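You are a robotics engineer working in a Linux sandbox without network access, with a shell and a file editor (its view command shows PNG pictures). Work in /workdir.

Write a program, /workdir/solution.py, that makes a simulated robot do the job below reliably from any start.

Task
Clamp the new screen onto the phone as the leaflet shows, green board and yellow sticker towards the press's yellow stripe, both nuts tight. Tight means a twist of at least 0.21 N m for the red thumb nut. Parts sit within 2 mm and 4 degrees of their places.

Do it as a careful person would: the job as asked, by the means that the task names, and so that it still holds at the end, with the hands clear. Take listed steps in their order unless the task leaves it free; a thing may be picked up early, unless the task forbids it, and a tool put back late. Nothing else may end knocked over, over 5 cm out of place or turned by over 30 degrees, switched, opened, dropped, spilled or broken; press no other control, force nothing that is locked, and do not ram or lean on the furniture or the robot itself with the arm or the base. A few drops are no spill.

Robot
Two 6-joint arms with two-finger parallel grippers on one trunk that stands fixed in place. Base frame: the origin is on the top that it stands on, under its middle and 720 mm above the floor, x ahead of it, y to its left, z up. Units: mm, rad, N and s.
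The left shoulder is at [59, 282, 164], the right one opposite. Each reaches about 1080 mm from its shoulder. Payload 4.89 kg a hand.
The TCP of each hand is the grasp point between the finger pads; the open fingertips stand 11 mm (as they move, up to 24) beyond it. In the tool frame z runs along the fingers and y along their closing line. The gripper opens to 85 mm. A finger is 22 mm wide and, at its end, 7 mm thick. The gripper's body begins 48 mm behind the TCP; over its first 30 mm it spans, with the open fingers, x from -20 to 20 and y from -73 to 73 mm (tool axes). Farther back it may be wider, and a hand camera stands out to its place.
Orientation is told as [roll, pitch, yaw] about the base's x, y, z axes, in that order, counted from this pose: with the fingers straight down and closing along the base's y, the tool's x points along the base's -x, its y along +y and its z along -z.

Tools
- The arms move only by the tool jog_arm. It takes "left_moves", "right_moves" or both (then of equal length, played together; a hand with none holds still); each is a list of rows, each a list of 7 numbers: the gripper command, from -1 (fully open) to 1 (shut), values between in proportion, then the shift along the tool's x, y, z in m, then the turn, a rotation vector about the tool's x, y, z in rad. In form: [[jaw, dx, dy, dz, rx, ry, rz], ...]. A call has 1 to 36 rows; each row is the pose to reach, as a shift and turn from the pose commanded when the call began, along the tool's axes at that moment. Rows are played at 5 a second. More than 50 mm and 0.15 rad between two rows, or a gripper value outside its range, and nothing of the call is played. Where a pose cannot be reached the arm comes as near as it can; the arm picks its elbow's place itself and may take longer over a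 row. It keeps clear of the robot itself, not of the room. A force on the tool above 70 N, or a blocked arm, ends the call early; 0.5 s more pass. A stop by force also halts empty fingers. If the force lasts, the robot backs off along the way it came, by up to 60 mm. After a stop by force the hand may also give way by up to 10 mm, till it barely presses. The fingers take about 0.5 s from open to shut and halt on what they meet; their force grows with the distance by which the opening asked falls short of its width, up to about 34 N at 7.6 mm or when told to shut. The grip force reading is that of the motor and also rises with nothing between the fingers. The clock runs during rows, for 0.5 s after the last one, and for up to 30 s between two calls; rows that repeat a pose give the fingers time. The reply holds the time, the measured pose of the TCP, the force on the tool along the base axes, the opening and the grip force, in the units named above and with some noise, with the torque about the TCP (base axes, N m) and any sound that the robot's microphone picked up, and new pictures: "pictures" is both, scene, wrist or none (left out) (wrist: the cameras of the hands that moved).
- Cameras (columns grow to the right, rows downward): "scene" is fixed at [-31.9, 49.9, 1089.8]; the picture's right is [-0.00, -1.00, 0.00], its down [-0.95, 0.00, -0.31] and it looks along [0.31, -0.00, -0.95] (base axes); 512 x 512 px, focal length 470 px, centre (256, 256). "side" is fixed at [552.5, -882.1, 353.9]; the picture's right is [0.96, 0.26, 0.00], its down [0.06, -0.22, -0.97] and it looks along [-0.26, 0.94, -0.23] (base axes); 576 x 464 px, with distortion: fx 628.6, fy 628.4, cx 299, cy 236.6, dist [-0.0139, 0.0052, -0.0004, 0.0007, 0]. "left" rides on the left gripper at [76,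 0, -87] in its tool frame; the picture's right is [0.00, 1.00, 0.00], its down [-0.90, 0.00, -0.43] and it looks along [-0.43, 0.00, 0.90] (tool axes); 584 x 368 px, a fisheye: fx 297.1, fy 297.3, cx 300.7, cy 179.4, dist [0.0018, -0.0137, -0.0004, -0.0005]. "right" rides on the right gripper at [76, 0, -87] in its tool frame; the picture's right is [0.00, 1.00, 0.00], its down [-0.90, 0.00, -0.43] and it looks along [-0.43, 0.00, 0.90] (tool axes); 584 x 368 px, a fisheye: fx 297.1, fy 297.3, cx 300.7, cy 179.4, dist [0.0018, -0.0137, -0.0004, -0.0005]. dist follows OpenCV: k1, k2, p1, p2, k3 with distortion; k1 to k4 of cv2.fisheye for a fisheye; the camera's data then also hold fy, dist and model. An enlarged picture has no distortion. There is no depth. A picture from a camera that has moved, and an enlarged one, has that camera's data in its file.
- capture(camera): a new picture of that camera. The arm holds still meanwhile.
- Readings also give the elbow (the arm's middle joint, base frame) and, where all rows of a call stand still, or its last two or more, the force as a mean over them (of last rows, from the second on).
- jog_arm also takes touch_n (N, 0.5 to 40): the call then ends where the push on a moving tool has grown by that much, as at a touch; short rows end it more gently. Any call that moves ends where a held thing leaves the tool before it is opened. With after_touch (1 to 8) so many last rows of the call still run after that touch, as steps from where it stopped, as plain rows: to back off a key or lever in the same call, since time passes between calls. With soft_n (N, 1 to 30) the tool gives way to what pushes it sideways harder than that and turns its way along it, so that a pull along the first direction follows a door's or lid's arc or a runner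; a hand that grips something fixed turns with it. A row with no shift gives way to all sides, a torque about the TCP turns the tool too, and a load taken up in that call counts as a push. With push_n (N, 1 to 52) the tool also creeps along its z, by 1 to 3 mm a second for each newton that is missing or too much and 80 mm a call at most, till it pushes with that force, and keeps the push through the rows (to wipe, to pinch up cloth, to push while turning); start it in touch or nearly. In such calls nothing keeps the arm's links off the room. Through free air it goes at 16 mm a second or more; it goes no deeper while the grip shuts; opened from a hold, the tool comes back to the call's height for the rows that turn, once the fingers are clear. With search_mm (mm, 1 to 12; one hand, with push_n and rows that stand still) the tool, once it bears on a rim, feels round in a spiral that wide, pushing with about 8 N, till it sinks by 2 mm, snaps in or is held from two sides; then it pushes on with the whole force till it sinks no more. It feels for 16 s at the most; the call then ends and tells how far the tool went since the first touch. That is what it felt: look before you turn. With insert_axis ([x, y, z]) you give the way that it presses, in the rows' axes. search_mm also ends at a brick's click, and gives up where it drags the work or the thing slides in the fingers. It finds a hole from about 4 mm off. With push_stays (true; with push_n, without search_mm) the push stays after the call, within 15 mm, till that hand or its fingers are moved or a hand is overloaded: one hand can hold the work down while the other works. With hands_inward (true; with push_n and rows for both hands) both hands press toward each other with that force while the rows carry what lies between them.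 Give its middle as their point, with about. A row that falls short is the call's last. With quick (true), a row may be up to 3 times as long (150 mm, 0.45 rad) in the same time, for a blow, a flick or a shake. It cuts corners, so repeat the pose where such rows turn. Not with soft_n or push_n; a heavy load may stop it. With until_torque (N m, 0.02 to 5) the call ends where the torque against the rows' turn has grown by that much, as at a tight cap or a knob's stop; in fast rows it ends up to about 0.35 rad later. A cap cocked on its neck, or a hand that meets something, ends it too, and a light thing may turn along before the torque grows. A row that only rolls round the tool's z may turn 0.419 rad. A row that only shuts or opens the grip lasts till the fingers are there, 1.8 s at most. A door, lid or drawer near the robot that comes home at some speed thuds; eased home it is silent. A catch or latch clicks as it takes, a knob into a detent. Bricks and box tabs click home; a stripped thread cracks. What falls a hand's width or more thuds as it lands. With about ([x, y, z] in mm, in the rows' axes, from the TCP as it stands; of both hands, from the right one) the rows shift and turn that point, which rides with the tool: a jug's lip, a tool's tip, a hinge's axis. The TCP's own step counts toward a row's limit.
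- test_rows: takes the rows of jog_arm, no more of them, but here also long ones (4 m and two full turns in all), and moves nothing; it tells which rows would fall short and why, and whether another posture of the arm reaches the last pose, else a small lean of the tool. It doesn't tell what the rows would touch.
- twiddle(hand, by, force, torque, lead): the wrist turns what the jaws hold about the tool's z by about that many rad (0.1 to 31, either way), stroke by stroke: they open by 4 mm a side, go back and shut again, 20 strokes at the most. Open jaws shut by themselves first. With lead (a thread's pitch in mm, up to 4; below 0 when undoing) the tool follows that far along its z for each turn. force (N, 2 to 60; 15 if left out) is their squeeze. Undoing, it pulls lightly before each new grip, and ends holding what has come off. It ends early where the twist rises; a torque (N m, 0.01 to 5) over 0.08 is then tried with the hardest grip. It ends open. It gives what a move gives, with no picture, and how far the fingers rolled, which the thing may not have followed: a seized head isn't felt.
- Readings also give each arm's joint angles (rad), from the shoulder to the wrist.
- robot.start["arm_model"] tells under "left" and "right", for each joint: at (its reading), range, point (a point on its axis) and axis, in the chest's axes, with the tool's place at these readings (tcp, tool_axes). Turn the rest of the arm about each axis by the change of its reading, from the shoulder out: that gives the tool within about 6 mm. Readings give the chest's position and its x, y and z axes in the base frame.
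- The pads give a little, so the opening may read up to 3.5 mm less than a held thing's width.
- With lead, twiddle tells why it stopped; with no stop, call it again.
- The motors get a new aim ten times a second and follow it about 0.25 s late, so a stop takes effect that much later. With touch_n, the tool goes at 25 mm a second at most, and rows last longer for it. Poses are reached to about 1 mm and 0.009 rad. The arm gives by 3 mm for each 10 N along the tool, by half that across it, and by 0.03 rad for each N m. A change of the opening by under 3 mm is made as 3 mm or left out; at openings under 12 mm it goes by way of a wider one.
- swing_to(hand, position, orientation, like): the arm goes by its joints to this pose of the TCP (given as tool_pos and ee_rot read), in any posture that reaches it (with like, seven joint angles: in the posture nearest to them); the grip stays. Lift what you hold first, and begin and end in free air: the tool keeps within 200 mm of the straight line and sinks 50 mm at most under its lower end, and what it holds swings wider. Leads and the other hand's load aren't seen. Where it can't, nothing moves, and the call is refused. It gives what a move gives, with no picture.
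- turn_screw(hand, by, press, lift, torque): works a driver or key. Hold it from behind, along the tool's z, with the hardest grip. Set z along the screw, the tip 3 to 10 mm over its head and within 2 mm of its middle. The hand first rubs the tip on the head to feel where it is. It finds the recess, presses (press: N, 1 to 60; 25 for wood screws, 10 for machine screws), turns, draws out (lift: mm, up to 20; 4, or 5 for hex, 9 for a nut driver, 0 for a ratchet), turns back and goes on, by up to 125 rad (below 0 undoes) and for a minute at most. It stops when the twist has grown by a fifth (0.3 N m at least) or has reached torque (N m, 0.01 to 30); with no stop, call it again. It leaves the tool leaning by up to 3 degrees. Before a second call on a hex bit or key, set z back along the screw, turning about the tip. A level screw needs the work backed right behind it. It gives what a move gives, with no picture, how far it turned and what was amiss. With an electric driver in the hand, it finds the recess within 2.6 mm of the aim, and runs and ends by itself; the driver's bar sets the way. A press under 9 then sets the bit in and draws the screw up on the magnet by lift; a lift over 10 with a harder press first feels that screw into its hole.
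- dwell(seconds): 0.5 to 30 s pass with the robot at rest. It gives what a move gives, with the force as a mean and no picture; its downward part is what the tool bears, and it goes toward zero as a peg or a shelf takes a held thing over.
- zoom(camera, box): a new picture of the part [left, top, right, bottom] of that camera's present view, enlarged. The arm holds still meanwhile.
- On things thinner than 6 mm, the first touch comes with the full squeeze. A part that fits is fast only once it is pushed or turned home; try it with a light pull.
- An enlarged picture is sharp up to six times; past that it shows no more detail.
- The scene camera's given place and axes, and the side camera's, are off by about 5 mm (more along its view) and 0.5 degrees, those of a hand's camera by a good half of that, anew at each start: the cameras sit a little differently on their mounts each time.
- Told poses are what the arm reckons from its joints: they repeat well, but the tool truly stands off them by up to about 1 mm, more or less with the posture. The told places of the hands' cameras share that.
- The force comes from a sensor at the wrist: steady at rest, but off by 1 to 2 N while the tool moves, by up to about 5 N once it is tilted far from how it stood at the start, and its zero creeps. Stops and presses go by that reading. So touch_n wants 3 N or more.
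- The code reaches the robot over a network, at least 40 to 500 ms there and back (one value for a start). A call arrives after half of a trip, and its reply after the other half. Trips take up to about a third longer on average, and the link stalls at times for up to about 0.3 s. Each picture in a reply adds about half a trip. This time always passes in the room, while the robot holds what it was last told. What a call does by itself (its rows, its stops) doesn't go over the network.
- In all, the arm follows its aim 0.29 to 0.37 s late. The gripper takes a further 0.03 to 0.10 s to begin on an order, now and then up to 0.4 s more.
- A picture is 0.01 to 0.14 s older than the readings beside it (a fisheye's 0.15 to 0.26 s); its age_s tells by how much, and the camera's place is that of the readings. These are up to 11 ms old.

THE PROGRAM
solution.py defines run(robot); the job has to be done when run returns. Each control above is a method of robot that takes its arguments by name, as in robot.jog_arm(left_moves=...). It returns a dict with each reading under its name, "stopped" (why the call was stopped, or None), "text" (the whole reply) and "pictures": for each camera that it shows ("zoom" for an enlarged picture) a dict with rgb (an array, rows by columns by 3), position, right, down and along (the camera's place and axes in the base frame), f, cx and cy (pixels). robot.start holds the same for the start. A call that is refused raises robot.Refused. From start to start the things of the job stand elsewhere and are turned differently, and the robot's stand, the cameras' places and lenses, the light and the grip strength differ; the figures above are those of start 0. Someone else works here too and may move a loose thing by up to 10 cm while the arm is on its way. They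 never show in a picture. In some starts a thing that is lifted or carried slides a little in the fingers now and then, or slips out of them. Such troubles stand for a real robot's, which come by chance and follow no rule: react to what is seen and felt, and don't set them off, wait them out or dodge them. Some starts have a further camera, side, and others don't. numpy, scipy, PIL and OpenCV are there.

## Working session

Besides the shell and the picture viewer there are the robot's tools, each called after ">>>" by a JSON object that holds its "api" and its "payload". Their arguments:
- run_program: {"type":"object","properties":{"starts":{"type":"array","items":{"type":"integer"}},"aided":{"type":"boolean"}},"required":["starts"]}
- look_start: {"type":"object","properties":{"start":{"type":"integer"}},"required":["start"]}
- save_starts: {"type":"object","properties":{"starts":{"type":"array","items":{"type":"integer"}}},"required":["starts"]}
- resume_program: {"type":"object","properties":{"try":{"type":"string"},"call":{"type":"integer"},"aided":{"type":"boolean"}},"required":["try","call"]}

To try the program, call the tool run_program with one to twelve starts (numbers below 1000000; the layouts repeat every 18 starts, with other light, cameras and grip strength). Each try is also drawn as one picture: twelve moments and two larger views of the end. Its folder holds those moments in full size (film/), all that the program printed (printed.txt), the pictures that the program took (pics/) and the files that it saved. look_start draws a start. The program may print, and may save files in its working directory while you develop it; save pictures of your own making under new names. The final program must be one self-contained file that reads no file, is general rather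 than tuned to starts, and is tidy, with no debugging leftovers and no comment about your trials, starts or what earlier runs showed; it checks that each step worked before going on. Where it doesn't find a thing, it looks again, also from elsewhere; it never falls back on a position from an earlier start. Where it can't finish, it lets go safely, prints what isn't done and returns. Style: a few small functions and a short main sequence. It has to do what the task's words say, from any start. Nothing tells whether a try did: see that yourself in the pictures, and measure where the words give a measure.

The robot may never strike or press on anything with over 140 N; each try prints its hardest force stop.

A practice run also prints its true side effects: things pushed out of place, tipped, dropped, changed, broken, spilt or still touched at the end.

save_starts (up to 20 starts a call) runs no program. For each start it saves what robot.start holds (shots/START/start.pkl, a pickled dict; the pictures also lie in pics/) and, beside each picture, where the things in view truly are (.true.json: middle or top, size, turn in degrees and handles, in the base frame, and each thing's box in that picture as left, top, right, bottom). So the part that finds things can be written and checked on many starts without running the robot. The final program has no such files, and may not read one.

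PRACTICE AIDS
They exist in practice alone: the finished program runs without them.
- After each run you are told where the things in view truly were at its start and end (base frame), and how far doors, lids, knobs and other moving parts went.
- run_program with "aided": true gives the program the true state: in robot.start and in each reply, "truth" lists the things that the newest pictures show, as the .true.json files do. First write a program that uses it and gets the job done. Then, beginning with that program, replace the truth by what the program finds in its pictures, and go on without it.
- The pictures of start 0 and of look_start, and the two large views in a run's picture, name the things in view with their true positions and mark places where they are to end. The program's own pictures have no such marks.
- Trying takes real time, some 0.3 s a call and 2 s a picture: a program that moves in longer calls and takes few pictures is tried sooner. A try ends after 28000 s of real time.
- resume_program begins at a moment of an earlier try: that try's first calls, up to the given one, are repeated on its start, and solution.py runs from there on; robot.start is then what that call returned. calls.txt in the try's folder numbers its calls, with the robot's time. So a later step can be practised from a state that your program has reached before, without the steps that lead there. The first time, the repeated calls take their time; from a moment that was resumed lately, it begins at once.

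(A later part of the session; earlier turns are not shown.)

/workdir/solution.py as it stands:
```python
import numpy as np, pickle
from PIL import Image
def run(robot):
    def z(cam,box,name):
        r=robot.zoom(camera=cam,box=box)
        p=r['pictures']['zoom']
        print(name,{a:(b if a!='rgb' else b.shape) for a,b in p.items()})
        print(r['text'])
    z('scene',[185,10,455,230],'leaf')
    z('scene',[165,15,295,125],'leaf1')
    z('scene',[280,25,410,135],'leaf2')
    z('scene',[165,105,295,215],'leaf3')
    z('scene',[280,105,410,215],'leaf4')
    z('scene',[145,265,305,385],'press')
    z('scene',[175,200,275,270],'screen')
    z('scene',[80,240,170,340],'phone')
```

>>> {"api": "run_program", "payload": {"starts": [17]}}

```text
start 17: the program ran to its end; ended at 3 s after 8 calls; force stops 0; side effects: none; picture: runs/002_start17/film.png
truly, at the start (base frame, mm): red press pad middle [81.0, 165.0, 3.0], turned 88.0 degrees; white phone body middle [320.0, 259.0, 4.0], turned -171.0 degrees; new phone screen middle [454.0, 82.0, 10.0], turned -88.0 degrees; blue press pad middle [218.0, -153.0, 3.0], turned 0.0 degrees; gold pressure bar middle [373.0, -37.0, 5.0], turned -95.0 degrees; white collar middle [176.0, -234.0, 5.0], turned 42.0 degrees; white collar middle [124.0, 43.0, 5.0], turned -21.0 degrees; red thumb nut middle [467.0, -206.0, 8.0], turned -51.0 degrees; red thumb nut middle [369.0, -200.0, 8.0], turned 36.0 degrees; small white monitor middle [505.0, -385.0, 43.0], turned -90.0 degrees; black thumb nut middle [423.0, -280.0, 8.0], turned -90.0 degrees; screen press leaflet middle [623.0, -11.0, 133.0], turned -91.0 degrees; short orange spacer middle [430.0, -357.0, 10.0], turned -90.0 degrees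; black thumb nut middle [365.0, -280.0, 8.0], turned -90.0 degrees; monitor rest middle [505.0, -385.0, 9.0], turned -90.0 degrees; long black spacer middle [430.0, -425.0, 28.0], turned -90.0 degrees
truly, at the end (base frame, mm): red press pad middle [81.0, 165.0, 3.0], turned 88.0 degrees; white phone body middle [320.0, 259.0, 4.0], turned -171.0 degrees; new phone screen middle [454.0, 82.0, 10.0], turned -88.0 degrees; blue press pad middle [218.0, -153.0, 3.0], turned 0.0 degrees; gold pressure bar middle [373.0, -37.0, 5.0], turned -95.0 degrees; white collar middle [176.0, -234.0, 5.0], turned 42.0 degrees; white collar middle [124.0, 43.0, 5.0], turned -21.0 degrees; red thumb nut middle [467.0, -206.0, 8.0], turned -51.0 degrees; red thumb nut middle [369.0, -200.0, 8.0], turned 36.0 degrees; small white monitor middle [505.0, -385.0, 43.0], turned -90.0 degrees; black thumb nut middle [423.0, -280.0, 8.0], turned -90.0 degrees; screen press leaflet middle [623.0, -11.0, 133.0], turned -91.0 degrees; short orange spacer middle [430.0, -357.0, 10.0], turned -90.0 degrees; black thumb nut middle [365.0, -280.0, 8.0], turned -90.0 degrees; monitor rest middle [505.0, -385.0, 9.0], turned -90.0 degrees; long black spacer middle [430.0, -425.0, 28.0], turned -90.0 degrees
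leaf {'position': array([-113.1,  -21. , 1050.1]), 'right': array([ 0.0875, -0.9962,  0.    ]), 'down': array([-0.8895, -0.0781, -0.4502]), 'along': array([ 0.4484,  0.0394, -0.893 ]), 'f': 1295.8, 'cx': 134.6, 'cy': 485.5, 'age_s': 0.053, 'rgb': (512, 512, 3)}
1.90 times; it has an f, cx and cy of its own
leaf1 {'position': array([-113.1,  -21. , 1050.1]), 'right': array([ 0.0875, -0.9962,  0.    ]), 'down': array([-0.8895, -0.0781, -0.4502]), 'along': array([ 0.4484,  0.0394, -0.893 ]), 'f': 2691.3, 'cx': 358.4, 'cy': 988.6, 'age_s': 0.091, 'rgb': (512, 512, 3)}
3.94 times; it has an f, cx and cy of its own
leaf2 {'position': array([-113.1,  -21. , 1050.1]), 'right': array([ 0.0875, -0.9962,  0.    ]), 'down': array([-0.8895, -0.0781, -0.4502]), 'along': array([ 0.4484,  0.0394, -0.893 ]), 'f': 2691.3, 'cx': -94.5, 'cy': 949.2, 'age_s': 0.053, 'rgb': (512, 512, 3)}
3.94 times; it has an f, cx and cy of its own
leaf3 {'position': array([-113.1,  -21. , 1050.1]), 'right': array([ 0.0875, -0.9962,  0.    ]), 'down': array([-0.8895, -0.0781, -0.4502]), 'along': array([ 0.4484,  0.0394, -0.893 ]), 'f': 2691.3, 'cx': 358.4, 'cy': 634.1, 'age_s': 0.075, 'rgb': (512, 512, 3)}
3.94 times; it has an f, cx and cy of its own
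leaf4 {'position': array([-113.1,  -21. , 1050.1]), 'right': array([ 0.0875, -0.9962,  0.    ]), 'down': array([-0.8895, -0.0781, -0.4502]), 'along': array([ 0.4484,  0.0394, -0.893 ]), 'f': 2691.3, 'cx': -94.5, 'cy': 634.1, 'age_s': 0.077, 'rgb': (512, 512, 3)}
3.94 times; it has an f, cx and cy of its own
press {'position': array([-113.1,  -21. , 1050.1]), 'right': array([ 0.0875, -0.9962,  0.    ]), 'down': array([-0.8895, -0.0781, -0.4502]), 'along': array([ 0.4484,  0.0394, -0.893 ]), 'f': 2186.7, 'cx': 355.2, 'cy': 35.2, 'age_s': 0.039, 'rgb': (512, 512, 3)}
3.20 times; it has an f, cx and cy of its own
screen {'position': array([-113.1,  -21. , 1050.1]), 'right': array([ 0.0875, -0.9962,  0.    ]), 'down': array([-0.8895, -0.0781, -0.4502]), 'along': array([ 0.4484,  0.0394, -0.893 ]), 'f': 3498.7, 'cx': 414.7, 'cy': 363.5, 'age_s': 0.097, 'rgb': (512, 512, 3)}
5.12 times; it has an f, cx and cy of its own
phone {'position': array([-113.1,  -21. , 1050.1]), 'right': array([ 0.0875, -0.9962,  0.    ]), 'down': array([-0.8895, -0.0781, -0.4502]), 'along': array([ 0.4484,  0.0394, -0.893 ]), 'f': 3498.7, 'cx': 926.7, 'cy': 81.9, 'age_s': 0.079, 'rgb': (512, 512, 3)}
5.12 times; it has an f, cx and cy of its own
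```

```bash
cd /workdir; ls -R runs/002_start17; cat runs/002_start17/calls.txt; python3 -c "
from PIL import Image
import glob
fs=sorted(glob.glob('runs/002_start17/pics/*zoom*.png'))
M=Image.new('RGB',(1024,1024))
for i,f in enumerate(fs[1:5]): M.paste(Image.open(f),(512*(i%2),512*(i//2)))
M.save('v/leaf.png')
M=Image.new('RGB',(1536,512))
for i,f in enumerate(fs[5:]): M.paste(Image.open(f),(512*i,0))
M.save('v/parts.png')
"
```

```text
runs/002_start17:
calls.txt
film
film.png
pics
printed.txt
solution.py

runs/002_start17/film:
00_0s.png
01_0s.png
02_0s.png
03_0s.png
04_0s.png
05_0s.png
06_3s.png
07_3s.png
08_3s.png
09_3s.png
10_3s.png
11_3s.png

runs/002_start17/pics:
000_left.json
000_left.png
000_right.json
000_right.png
000_scene.json
000_scene.png
000_side.json
000_side.png
001_zoom.json
001_zoom.png
002_zoom.json
002_zoom.png
003_zoom.json
003_zoom.png
004_zoom.json
004_zoom.png
005_zoom.json
005_zoom.png
006_zoom.json
006_zoom.png
007_zoom.json
007_zoom.png
008_zoom.json
008_zoom.png
1 0.2 s zoom
2 0.6 s zoom
3 0.9 s zoom
4 1.3 s zoom
5 1.7 s zoom
6 2.1 s zoom
7 2.5 s zoom
8 2.9 s zoom
```

View /workdir/v/leaf.png

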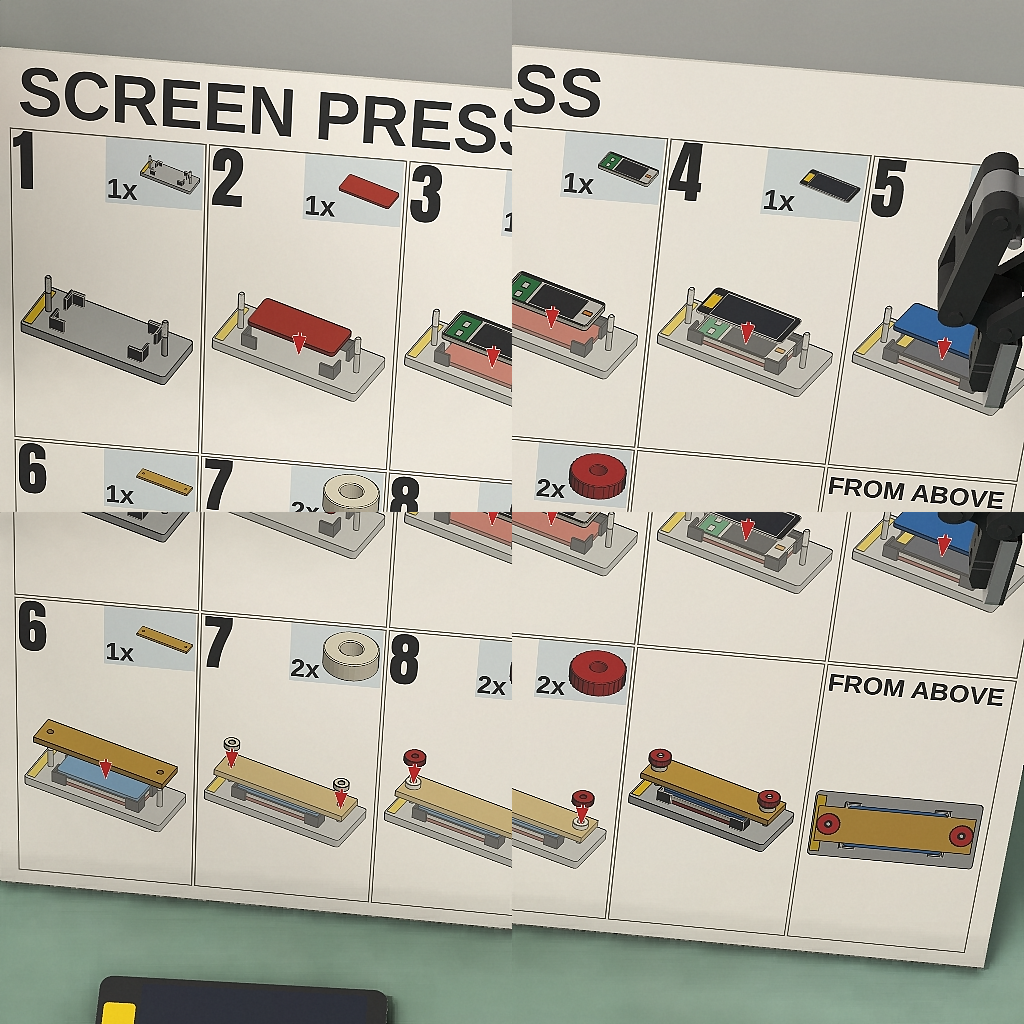

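View /workdir/v/parts.png

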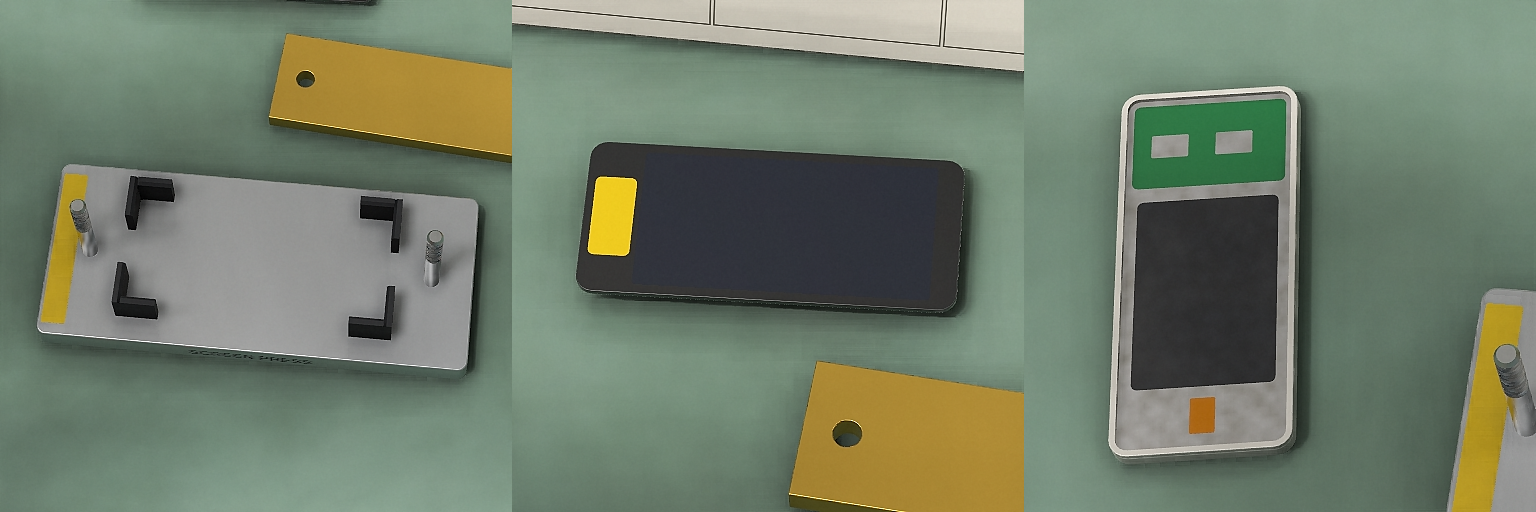

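```bash
cd /workdir; cat > lib0.py <<'E'
import numpy as np, pickle, cv2
from scipy.spatial.transform import Rotation as Rot
DOWN=np.diag([-1.,1,-1])
def rot_of(rpy): return Rot.from_euler('xyz',rpy).as_matrix()@DOWN
class Arm:
    def __init__(s,robot,side):
        s.robot=robot; s.side=side; s.jaw=-1; s.take(robot.start)
    def take(s,r):
        s.r=r; s.p=np.array(r[s.side+'_tool_pos'],float); s.R=rot_of(r[s.side+'_ee_rot']); return r
    def rows(s,p,rpy,step=40,turn=0.13,jaw=None):
        R=rot_of(rpy); d=s.R.T@(np.array(p)-s.p); w=Rot.from_matrix(s.R.T@R).as_rotvec()
        n=int(max(1,np.ceil(np.linalg.norm(d)/step),np.ceil(np.linalg.norm(w)/turn)))
        return [[s.jaw if jaw is None else jaw,*(d*k/n/1000),*(w*k/n)] for k in range(1,n+1)]
    def jog(s,rows,**k):
        return s.take(s.robot.jog_arm(**{s.side+'_moves':[[float(x) for x in r] for r in rows]},**k))
    def go(s,p,rpy,step=40,**k):
        rows=s.rows(p,rpy,step)
        while len(rows)>34:
            s.jog(rows[:34]); rows=s.rows(p,rpy,step)
        return s.jog(rows+rows[-1:],**k)
    def test(s,p,rpy):
        return s.robot.test_rows(**{s.side+'_moves':[[float(x) for x in r] for r in s.rows(p,rpy,1e9,1e9)]})['text']
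E
cat lib0.py > solution.py; cat >> solution.py <<'E'
def run(robot):
    print([t['name'] for t in robot.start['truth']] if isinstance(robot.start['truth'],list) else robot.start['truth'])
    L=Arm(robot,'left'); R=Arm(robot,'right')
    for a,p,y in [(L,[42,244,20],0),(R,[42,244,20],1.57),(R,[91,39,20],0),(L,[91,39,20],0),(L,[91,39,20],-3),(R,[25,-199,20],0),(L,[25,-199,20],-1.57),(R,[94,-58,20],1.57)]:
        print(a.side,p,y,a.test(p,[0,0,y]))
    r=R.go([400,-150,300],[0,0,0]); print(r['text'])
    log=[]
    for p,y in [([265,40,150],0),([265,40,120],1.57),([265,40,120],3.0),([265,40,120],0),([265,40,120],-1.57)]:
        r=R.go(p,[0,0,y],pictures='wrist'); print(r['text'])
        log.append(r)
        z=robot.zoom(camera='right',box=[110,0,478,368]); print(z['text'],{a:(b if a!='rgb' else b.shape) for a,b in z['pictures']['zoom'].items()})
        log.append(z)
        z=robot.zoom(camera='right',box=[140,80,460,280]); print(z['text'],{a:(b if a!='rgb' else b.shape) for a,b in z['pictures']['zoom'].items()})
        log.append(z)
    z=robot.zoom(camera='right',box=[0,0,584,368]); print(z['text'],{a:(b if a!='rgb' else b.shape) for a,b in z['pictures']['zoom'].items()})
    robot.capture(camera='side');robot.capture(camera='scene')
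    pickle.dump(log,open('log.pkl','wb'))
E
```

```text
(no output)
```

>>> {"api": "run_program", "payload": {"starts": [17], "aided": true}}

```text
start 17: the program ran to its end; ended at 29 s after 27 calls; force stops 0; side effects: none; picture: runs/003_start17/film.png
truly, at the start (base frame, mm): red press pad middle [81.0, 165.0, 3.0], turned 88.0 degrees; white phone body middle [320.0, 259.0, 4.0], turned -171.0 degrees; new phone screen middle [454.0, 82.0, 10.0], turned -88.0 degrees; blue press pad middle [218.0, -153.0, 3.0], turned 0.0 degrees; gold pressure bar middle [373.0, -37.0, 5.0], turned -95.0 degrees; white collar middle [176.0, -234.0, 5.0], turned 42.0 degrees; white collar middle [124.0, 43.0, 5.0], turned -21.0 degrees; red thumb nut middle [467.0, -206.0, 8.0], turned -51.0 degrees; red thumb nut middle [369.0, -200.0, 8.0], turned 36.0 degrees; small white monitor middle [505.0, -385.0, 43.0], turned -90.0 degrees; black thumb nut middle [423.0, -280.0, 8.0], turned -90.0 degrees; screen press leaflet middle [623.0, -11.0, 133.0], turned -91.0 degrees; short orange spacer middle [430.0, -357.0, 10.0], turned -90.0 degrees; black thumb nut middle [365.0, -280.0, 8.0], turned -90.0 degrees; monitor rest middle [505.0, -385.0, 9.0], turned -90.0 degrees; long black spacer middle [430.0, -425.0, 28.0], turned -90.0 degrees
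truly, at the end (base frame, mm): red press pad middle [81.0, 165.0, 3.0], turned 88.0 degrees; white phone body middle [320.0, 259.0, 4.0], turned -171.0 degrees; new phone screen middle [454.0, 82.0, 10.0], turned -88.0 degrees; blue press pad middle [218.0, -153.0, 3.0], turned 0.0 degrees; gold pressure bar middle [373.0, -37.0, 5.0], turned -95.0 degrees; white collar middle [176.0, -234.0, 5.0], turned 42.0 degrees; white collar middle [124.0, 43.0, 5.0], turned -21.0 degrees; red thumb nut middle [467.0, -206.0, 8.0], turned -51.0 degrees; red thumb nut middle [369.0, -200.0, 8.0], turned 36.0 degrees; screen press middle [272.0, 60.0, 37.0], turned -90.0 degrees; gold board clamp middle [250.0, -280.0, 4.0], turned -90.0 degrees; gold board clamp middle [305.0, -280.0, 4.0], turned -90.0 degrees; black thumb nut middle [365.0, -280.0, 8.0], turned -90.0 degrees; screen press leaflet middle [623.0, -11.0, 133.0], turned -91.0 degrees; black thumb nut middle [423.0, -280.0, 8.0], turned -90.0 degrees; short orange spacer middle [430.0, -357.0, 10.0], turned -90.0 degrees
, 2.026, 2.176, 1.576, 0.887]
right_elbow: [95.1, -367.2, 584.2]
right joints allow a turn about the tool's z of: [2.094, -3.84]
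chest position: [0.0, -0.2, 163.8]
chest axes: [[1.0, 0.0, 0.0], [0.0, 1.0, 0.0], [0.0, 0.0, 1.0]]
1.13 times; it has an f, cx and cy of its own {'position': array([188.1,  38.9, 205.5]), 'right': array([ 5.0e-04,  1.0e+00, -1.3e-03]), 'down': array([9.010e-01, 2.000e-04, 4.338e-01]), 'along': array([ 0.4338, -0.0013, -0.901 ]), 'f': 334.6, 'cx': 307.1, 'cy': 281.3, 'age_s': 0.237, 'rgb': (584, 584, 3)}
1.57 times; it has an f, cx and cy of its own {'position': array([188.1,  38.9, 205.5]), 'right': array([ 3.0e-04,  1.0e+00, -1.3e-03]), 'down': array([9.010e-01, 4.000e-04, 4.338e-01]), 'along': array([ 0.4338, -0.0012, -0.901 ]), 'f': 466.0, 'cx': 293.4, 'cy': 290.5, 'age_s': 0.232, 'rgb': (584, 584, 3)}
time: 26.9
left_tool_pos: [583.3, 329.1, 259.6]
left_ee_rot: [0.0, 0.0, 0.0]
left_contact_force: [0.0, -0.4, 0.1]
left_torque: [0.06, 0.01, 0.01]
left_gripper_width: 85.0
left_grip_force: 0.0
left_joint angles: [-0.082, 0.075, 0.0, 1.717, 1.792, 1.571, -0.082]
left_elbow: [91.8, 416.0, 588.2]
right_tool_pos: [265.3, 40.4, 120.1]
right_ee_rot: [0.0, 0.002, -1.567]
right_contact_force: [0.3, -0.5, 0.2]
right_torque: [0.08, 0.04, 0.0]
right_gripper_width: 85.0
right_grip_force: 0.1
right_joint angles: [0.881, 0.148, 0.0, 2.026, 2.175, 1.571, 2.449]
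right_elbow: [95.1, -367.2, 584.2]
right joints allow a turn about the tool's z of: [0.524, -5.411]
chest position: [0.0, -0.2, 163.8]
chest axes: [[1.0, 0.0, 0.0], [0.0, 1.0, 0.0], [0.0, 0.0, 1.0]]
1.13 times; it has an f, cx and cy of its own {'position': array([264.8, 115.1, 206.3]), 'right': array([ 1.0e+00,  4.7e-03, -4.0e-04]), 'down': array([ 0.0044, -0.9034,  0.4288]), 'along': array([ 0.0016, -0.4288, -0.9034]), 'f': 334.6, 'cx': 307.1, 'cy': 281.3, 'age_s': 0.245, 'rgb': (584, 584, 3)}
1.57 times; it has an f, cx and cy of its own {'position': array([264.8, 115.1, 206.4]), 'right': array([ 1.0e+00,  4.8e-03, -4.0e-04]), 'down': array([ 0.0045, -0.9034,  0.4287]), 'along': array([ 0.0017, -0.4287, -0.9034]), 'f': 466.0, 'cx': 293.4, 'cy': 290.5, 'age_s': 0.24, 'rgb': (584, 584, 3)}
0.46 times; it has an f, cx and cy of its own {'position': array([264.8, 115.1, 206.3]), 'right': array([ 1.0e+00,  4.8e-03, -4.0e-04]), 'down': array([ 0.0046, -0.9034,  0.4288]), 'along': array([ 0.0016, -0.4288, -0.9034]), 'f': 136.1, 'cx': 291.8, 'cy': 291.8, 'age_s': 0.245, 'rgb': (584, 584, 3)}
```

```bash
cd /workdir; head -c 5000 runs/003_start17/printed.txt; ls runs/003_start17/pics; cat > mont.py <<'E'
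import sys,glob
from PIL import Image
def mont(fs,out,cols=3,scale=1.0):
    ims=[Image.open(f).convert('RGB') if isinstance(f,str) else Image.fromarray(f) for f in fs]
    ims=[i.resize((int(i.width*scale),int(i.height*scale)),Image.LANCZOS) if scale!=1 else i for i in ims]
    w=max(i.width for i in ims);h=max(i.height for i in ims)
    M=Image.new('RGB',(w*min(cols,len(ims)),h*((len(ims)+cols-1)//cols)))
    for k,i in enumerate(ims): M.paste(i,(w*(k%cols),h*(k//cols)))
    M.save(out)
if __name__=='__main__':
    mont(sys.argv[4:],sys.argv[1],int(sys.argv[2]),float(sys.argv[3]))
E
python3 - <<'E'
import pickle
log=pickle.load(open('/workdir/runs/003_start17/log.pkl','rb'))
t=log[3]['truth']
print([x for x in t if 'press'==x['name'][-5:]])
print(log[3].keys())
E
```

```text
['red press pad', 'white phone body', 'new phone screen', 'blue press pad', 'gold pressure bar', 'white collar', 'white collar', 'red thumb nut', 'red thumb nut', 'small white monitor', 'black thumb nut', 'screen press leaflet', 'short orange spacer', 'black thumb nut', 'monitor rest', 'long black spacer']
left [42, 244, 20] 0 left hand would fall short: row 1 (row 1: the arm would meet the robot's body; short by 199.0 mm and 0.0 rad; no clear posture reaches the last pose from here; it does with the tool turned by [0.0, -0.262, 0.0] rad about the base axes)
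right [42, 244, 20] 1.57 right hand would fall short: row 1 (row 1: the arm would meet the other arm; short by 128.0 mm and 0.279 rad; no clear posture reaches the last pose from here)
right [91, 39, 20] 0 every row is in reach
left [91, 39, 20] 0 every row is in reach
left [91, 39, 20] -3 every row is in reach
right [25, -199, 20] 0 right hand would fall short: row 1 (row 1: the arm would meet the robot's body; short by 77.0 mm and 0.0 rad; no clear posture reaches the last pose from here; it does with the tool turned by [-0.262, 0.0, 0.0] rad about the base axes)
left [25, -199, 20] -1.57 left hand would fall short: row 1 (row 1: the arm would meet the other arm; short by 74.0 mm and 0.14 rad; no clear posture reaches the last pose from here)
right [94, -58, 20] 1.57 every row is in reach
time: 4.0
left_tool_pos: [583.3, 329.0, 259.6]
left_ee_rot: [0.0, 0.0, 0.0]
left_contact_force: [0.1, -0.1, -0.1]
left_torque: [0.02, 0.01, 0.01]
left_gripper_width: 85.0
left_grip_force: 0.1
left_joint angles: [-0.082, 0.075, 0.0, 1.717, 1.792, 1.571, -0.082]
left_elbow: [91.8, 416.0, 588.2]
right_tool_pos: [400.3, -149.8, 299.7]
right_ee_rot: [-0.002, -0.002, 0.0]
right_contact_force: [0.6, -0.5, 0.4]
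right_torque: [0.09, 0.09, 0.0]
right_gripper_width: 85.0
right_grip_force: 0.0
right_joint angles: [0.36, -0.182, 0.0, 1.857, 1.676, 1.573, 0.36]
right_elbow: [-14.8, -440.9, 581.9]
right joints allow a turn about the tool's z of: [2.618, -3.316]
chest position: [0.0, -0.2, 163.8]
chest axes: [[1.0, 0.0, 0.0], [0.0, 1.0, 0.0], [0.0, 0.0, 1.0]]
time: 6.5
left_tool_pos: [583.3, 329.2, 259.6]
left_ee_rot: [0.0, 0.0, 0.0]
left_contact_force: [-0.2, 0.1, 0.2]
left_torque: [-0.02, -0.04, 0.01]
left_gripper_width: 85.0
left_grip_force: 0.0
left_joint angles: [-0.084, 0.075, 0.0, 1.717, 1.792, 1.571, -0.082]
left_elbow: [91.8, 416.0, 588.2]
right_tool_pos: [264.0, 40.8, 151.3]
right_ee_rot: [0.002, 0.0, -0.001]
right_contact_force: [0.2, -0.7, 0.4]
right_torque: [0.1, 0.03, -0.01]
right_gripper_width: 85.0
right_grip_force: 0.0
right_joint angles: [0.885, 0.105, 0.0, 1.983, 2.089, 1.569, 0.885]
right_elbow: [83.1, -380.9, 587.0]
right joints allow a turn about the tool's z of: [2.094, -3.84]
chest position: [0.0, -0.2, 163.8]
chest axes: [[1.0, 0.0, 0.0], [0.0, 1.0, 0.0], [0.0, 0.0, 1.0]]
1.13 times; it has an f, cx and cy of its own {'position': array([187.9,  39.1, 237.6]), 'right': array([6.e-04, 1.e+00, 4.e-03]), 'down': array([ 0.9031, -0.0023,  0.4294]), 'along': array([ 0.4294,  0.0034, -0.9031]), 'f': 334.6, 'cx': 307.1, 'cy': 281.3, 'age_s': 0.255, 'rgb': (584, 584, 3)}
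1.57 times; it has an f, cx and cy of its own {'position': array([187.9,  39.1, 237.6]), 'right': array([7.e-04, 1.e+00, 4.e-03]), 'down': array([ 0.9031, -0.0024,  0.4294]), 'along': array([ 0.4294,  0.0034, -0.9031]), 'f': 466.0, 'cx': 293.4, 'cy': 290.5, 'age_s': 0.24, 'rgb': (584, 584, 3)}
time: 11.2
left_tool_pos: [583.3, 329.1, 259.6]
left_ee_rot: [0.0, 0.0, 0.0]
left_contact_force: [0.0, 0.0, -0.3]
left_torque: [0.0, 0.0, 0.01]
left_gripper_width: 85.0
left_grip_force: 0.1
left_joint angles: [-0.082, 0.075, 0.0, 1.717, 1.792, 1.571, -0.082]
left_elbow: [91.8, 416.0, 588.2]
right_tool_pos: [265.1, 39.7, 120.1]
right_ee_rot: [0.005, 0.0, 1.571]
right_contact_force: [0.4, 0.1, 0.4]
right_torque: [0.0, 0.07, 0.01]
right_gripper_width: 85.0
right_grip_force: 0.0
right_joint angles: [0.88, 0.148, 0.0, 2.025, 2.168, 1.567, -0.693]
right_elbow: [95.0, -366.8, 584.0]
right joints allow a turn about the tool's z of: [3.665, -2.269]
chest position: [0.0, -0.2, 163.8]
chest axes: [[1.0, 0.0, 0.0], [0.0, 1.0, 0.0], [0.0, 0.0, 1.0]]
1.13 times; it has an f, cx and cy of its own {'position': array([265.6, -38. , 206.4]), 'right': array([-1.0e+00, -3.0e-04,  5.9e-03]), 'down': array([0.0023, 0.9027, 0.4302]), 'along': array([-0.0055,  0.4302, -0.9027]), 'f': 334.6, 'cx': 307.1, 'cy': 281.3, 'age_s': 0.256, 'rgb': (584, 584, 3)}
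1.57 times; it has an f, cx and cy of its own {'position': array([265.6, -38. , 206.5]), 'right': array([-1.0e+00, -1.0e-04,  5.9e-03]), 'down': array([0.0024, 0.9027, 0.4303]), 'along': array([-0.0054,  0.4303, -0.9027]), 'f': 466.0, 'cx': 293.4, 'cy': 290.5, 'age_s': 0.261, 'rgb': (584, 584, 3)}
time: 15.4
left_tool_pos: [583.3, 329.1, 259.6]
left_ee_rot: [0.0, 0.0, 0.0]
left_contact_force: [-0.1, -0.2, 0.0]
left_torque: [0.04, -0.01, 0.01]
left_gripper_width: 85.0
left_grip_force: 0000_left.json
000_left.png
000_right.json
000_right.png
000_scene.json
000_scene.png
000_side.json
000_side.png
010_right.json
010_right.png
012_zoom.json
012_zoom.png
013_zoom.json
013_zoom.png
014_right.json
014_right.png
015_zoom.json
015_zoom.png
017_zoom.json
017_zoom.png
018_right.json
018_right.png
019_zoom.json
019_zoom.png
020_zoom.json
020_zoom.png
021_right.json
021_right.png
023_zoom.json
023_zoom.png
024_zoom.json
024_zoom.png
025_right.json
025_right.png
026_zoom.json
026_zoom.png
028_zoom.json
028_zoom.png
029_zoom.json
029_zoom.png
030_side.json
030_side.png
031_scene.json
031_scene.png
[{'name': 'screen press', 'centre': [272.0, 60.0, 37.0], 'size': [214.0, 92.0, 74.0], 'yaw': -90.0, 'tilt': 0, 'foot_top_z': [0.0, 75.0]}]
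dict_keys(['stopped', 'text', 'time', 'left_tool_pos', 'left_ee_rot', 'left_contact_force', 'left_torque', 'left_gripper_width', 'left_grip_force', 'left_joint angles', 'left_elbow', 'right_tool_pos', 'right_ee_rot', 'right_contact_force', 'right_torque', 'right_gripper_width', 'right_grip_force', 'right_joint angles', 'right_elbow', "right joints allow a turn about the tool's z of", 'chest position', 'chest axes', 'truth', 'pictures'])
```

```bash
cd /workdir; P=runs/003_start17/pics; python3 mont.py v/a.png 3 0.9 $P/010_right.png $P/014_right.png $P/018_right.png $P/013_zoom.png $P/017_zoom.png $P/020_zoom.png;  python3 mont.py v/b.png 2 1 $P/030_side.png $P/031_scene.png
```

```text
(no output)
```

View /workdir/v/a.png

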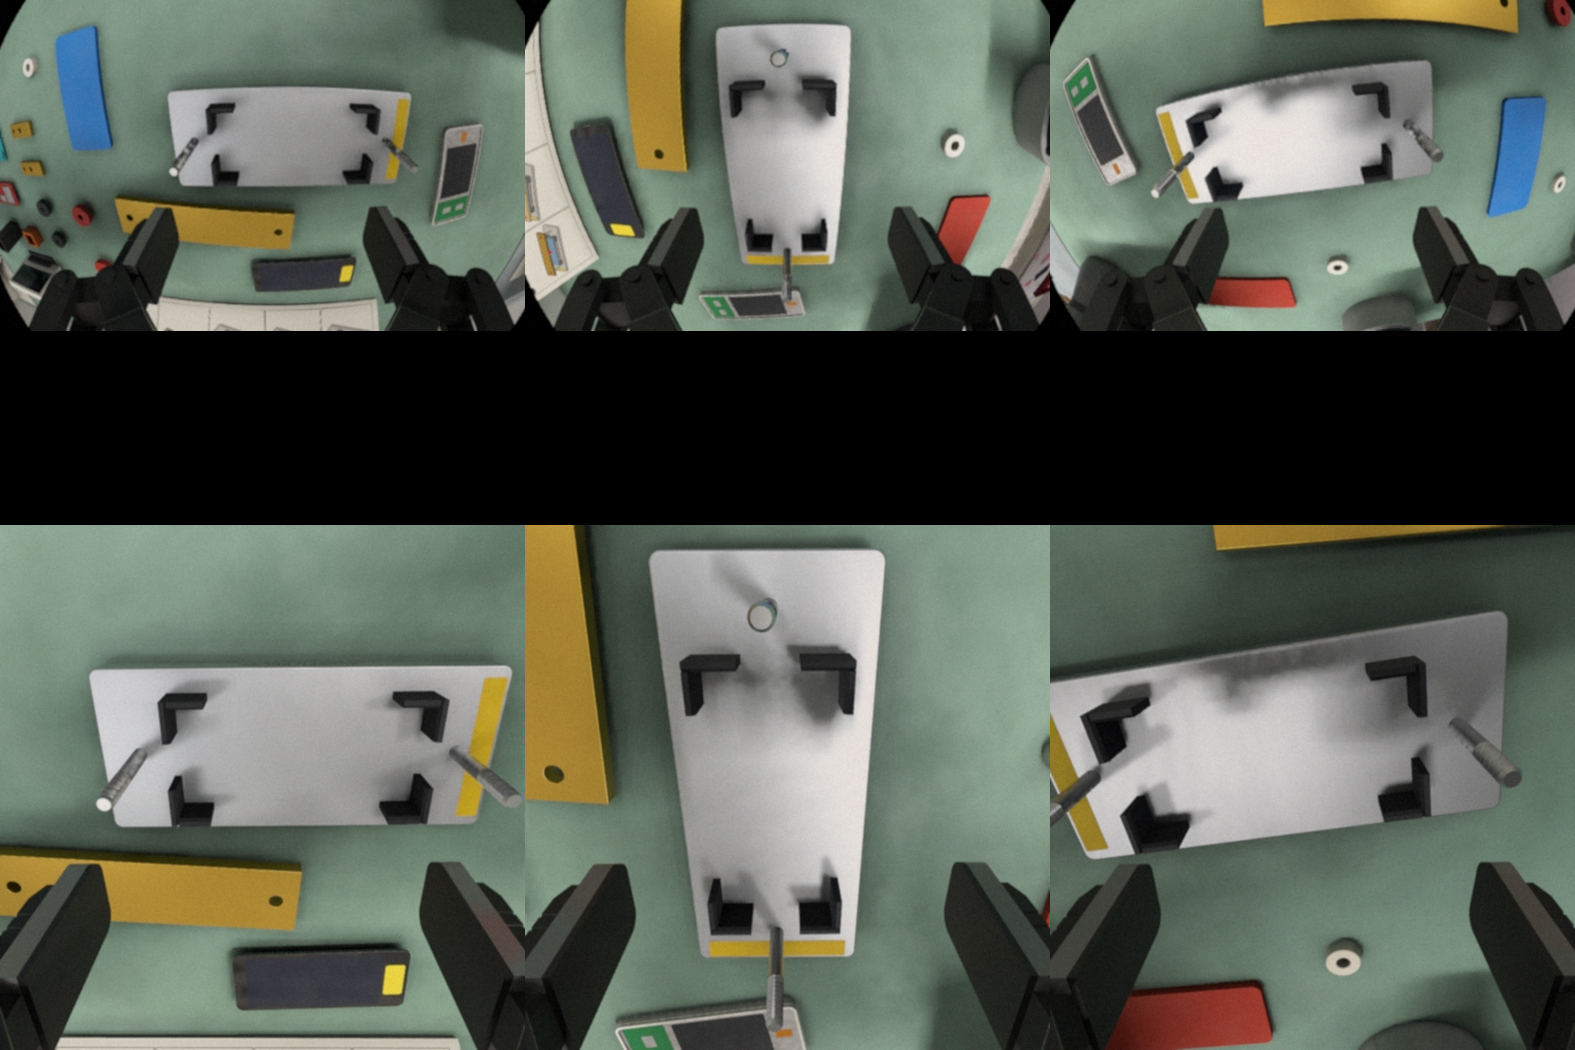

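View /workdir/v/b.png

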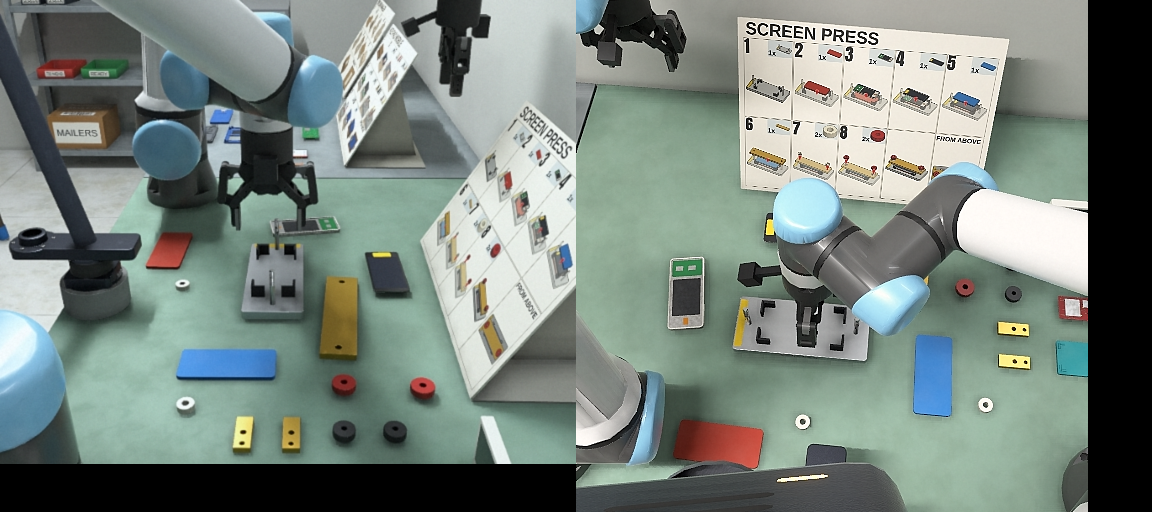

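```bash
cd /workdir; cat >> lib0.py <<'E'
def fish(pic,P):
    P=np.atleast_2d(np.array(P,float))-pic['position']
    c=P@np.array([pic['right'],pic['down'],pic['along']]).T
    r=np.hypot(c[:,0],c[:,1]); t=np.arctan2(r,c[:,2]); k=pic['dist']
    d=t*(1+k[0]*t**2+k[1]*t**4+k[2]*t**6+k[3]*t**8)/np.maximum(r,1e-9)
    return np.c_[pic['cx']+pic['f']*c[:,0]*d,pic['cy']+pic['fy']*c[:,1]*d]
def zoom_at(robot,cam,pic,P,half):
    u=fish(pic,P)[0]
    b=[max(0,u[0]-half),max(0,u[1]-half),min(584,u[0]+half),min(368,u[1]+half)]
    return robot.zoom(camera=cam,box=[int(x) for x in b])['pictures']['zoom']
E
cat lib0.py > solution.py; cat >> solution.py <<'E'
def run(robot):
    L=Arm(robot,'left'); R=Arm(robot,'right')
    r=R.go([400,-150,300],[0,0,0])
    log=[]
    def look(p,rpy,targets):
        r=R.go(p,rpy); robot.dwell(seconds=0.5); r=R.take(robot.dwell(seconds=0.5))
        pic=robot.capture(camera='right')['pictures']['right']
        zs=[zoom_at(robot,'right',pic,P,h) for P,h in targets]
        log.append(dict(p=R.p,R=R.R,pic=pic,zs=zs,targets=targets))
    pr=[([272,60,20],175),([272,145,45],70),([272,-25,45],70)]
    look([272,60,130],[0,0,0],pr)
    look([272,60,130],[0,0,1.57],pr)
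    look([272,60,130],[0,0,3.14],pr)
    look([272,60,130],[0,0,1.57],[])
    look([272,60,130],[0,0,0],[])
    look([272,60,130],[0,0,-1.57],pr)
    look([272,-25,100],[0,0,0],[([272,-25,60],50),([272,-5,25],90)])
    look([272,-25,100],[0,0,1.57],[([272,-25,60],50),([272,-5,25],90),([272,120,25],60)])
    look([369,-200,50],[0,0,0],[([369,-200,10],50)])
    look([176,-234,60],[0,0,0],[([176,-234,5],45)])
    look([373,-37,60],[0,0,1.57],[([365,-122,10],45),([373,-37,10],180)])
    look([373,-37,150],[0,0,1.57],[])
    R.jaw=0.4
    look([373,-37,150],[0,0,1.57],[])
    R.jaw=1
    look([373,-37,150],[0,0,1.57],[])
    robot.zoom(camera='side',box=[0,190,160,350])
    robot.zoom(camera='side',box=[220,215,330,325])
    robot.zoom(camera='side',box=[180,60,380,260])
    pickle.dump(log,open('log.pkl','wb'))
E
```

```text
(no output)
```

>>> {"api": "run_program", "payload": {"starts": [17]}}

```text
start 17: the program ran to its end; ended at 95 s after 81 calls; force stops 0; side effects: none; picture: runs/004_start17/film.png
truly, at the start (base frame, mm): red press pad middle [81.0, 165.0, 3.0], turned 88.0 degrees; white phone body middle [320.0, 259.0, 4.0], turned -171.0 degrees; new phone screen middle [454.0, 82.0, 10.0], turned -88.0 degrees; blue press pad middle [218.0, -153.0, 3.0], turned 0.0 degrees; gold pressure bar middle [373.0, -37.0, 5.0], turned -95.0 degrees; white collar middle [176.0, -234.0, 5.0], turned 42.0 degrees; white collar middle [124.0, 43.0, 5.0], turned -21.0 degrees; red thumb nut middle [467.0, -206.0, 8.0], turned -51.0 degrees; red thumb nut middle [369.0, -200.0, 8.0], turned 36.0 degrees; small white monitor middle [505.0, -385.0, 43.0], turned -90.0 degrees; black thumb nut middle [423.0, -280.0, 8.0], turned -90.0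 degrees; screen press leaflet middle [623.0, -11.0, 133.0], turned -91.0 degrees; short orange spacer middle [430.0, -357.0, 10.0], turned -90.0 degrees; black thumb nut middle [365.0, -280.0, 8.0], turned -90.0 degrees; monitor rest middle [505.0, -385.0, 9.0], turned -90.0 degrees; long black spacer middle [430.0, -425.0, 28.0], turned -90.0 degrees
truly, at the end (base frame, mm): red press pad middle [81.0, 165.0, 3.0], turned 88.0 degrees; white phone body middle [320.0, 259.0, 4.0], turned -171.0 degrees; new phone screen middle [454.0, 82.0, 10.0], turned -88.0 degrees; blue press pad middle [218.0, -153.0, 3.0], turned 0.0 degrees; gold pressure bar middle [373.0, -37.0, 5.0], turned -95.0 degrees; white collar middle [176.0, -234.0, 5.0], turned 42.0 degrees; white collar middle [124.0, 43.0, 5.0], turned -21.0 degrees; red thumb nut middle [467.0, -206.0, 8.0], turned -51.0 degrees; red thumb nut middle [369.0, -200.0, 8.0], turned 36.0 degrees; screen press middle [272.0, 60.0, 37.0], turned -90.0 degrees; screen press leaflet middle [623.0, -11.0, 133.0], turned -91.0 degrees; black thumb nut middle [365.0, -280.0, 8.0], turned -90.0 degrees; black thumb nut middle [423.0, -280.0, 8.0], turned -90.0 degrees; gold board clamp middle [305.0, -280.0, 4.0], turned -90.0 degrees; gold board clamp middle [250.0, -280.0, 4.0], turned -90.0 degrees; short orange spacer middle [430.0, -357.0, 10.0], turned -90.0 degrees
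```

```bash
cd /workdir; python3 - <<'E'
import pickle,glob
from mont import mont
log=pickle.load(open('runs/004_start17/log.pkl','rb'))
mont([log[6]['zs'][0]['rgb'],log[6]['zs'][1]['rgb'],log[7]['zs'][2]['rgb'],log[8]['zs'][0]['rgb'],log[9]['zs'][0]['rgb'],log[10]['zs'][0]['rgb']],'v/a.png',3,0.9)
fs=sorted(glob.glob('runs/004_start17/pics/*zoom.png'))[-3:]
mont(fs+[log[i]['pic']['rgb'] for i in (11,12,13)],'v/b.png',3,0.9)
E
```

```text
(no output)
```

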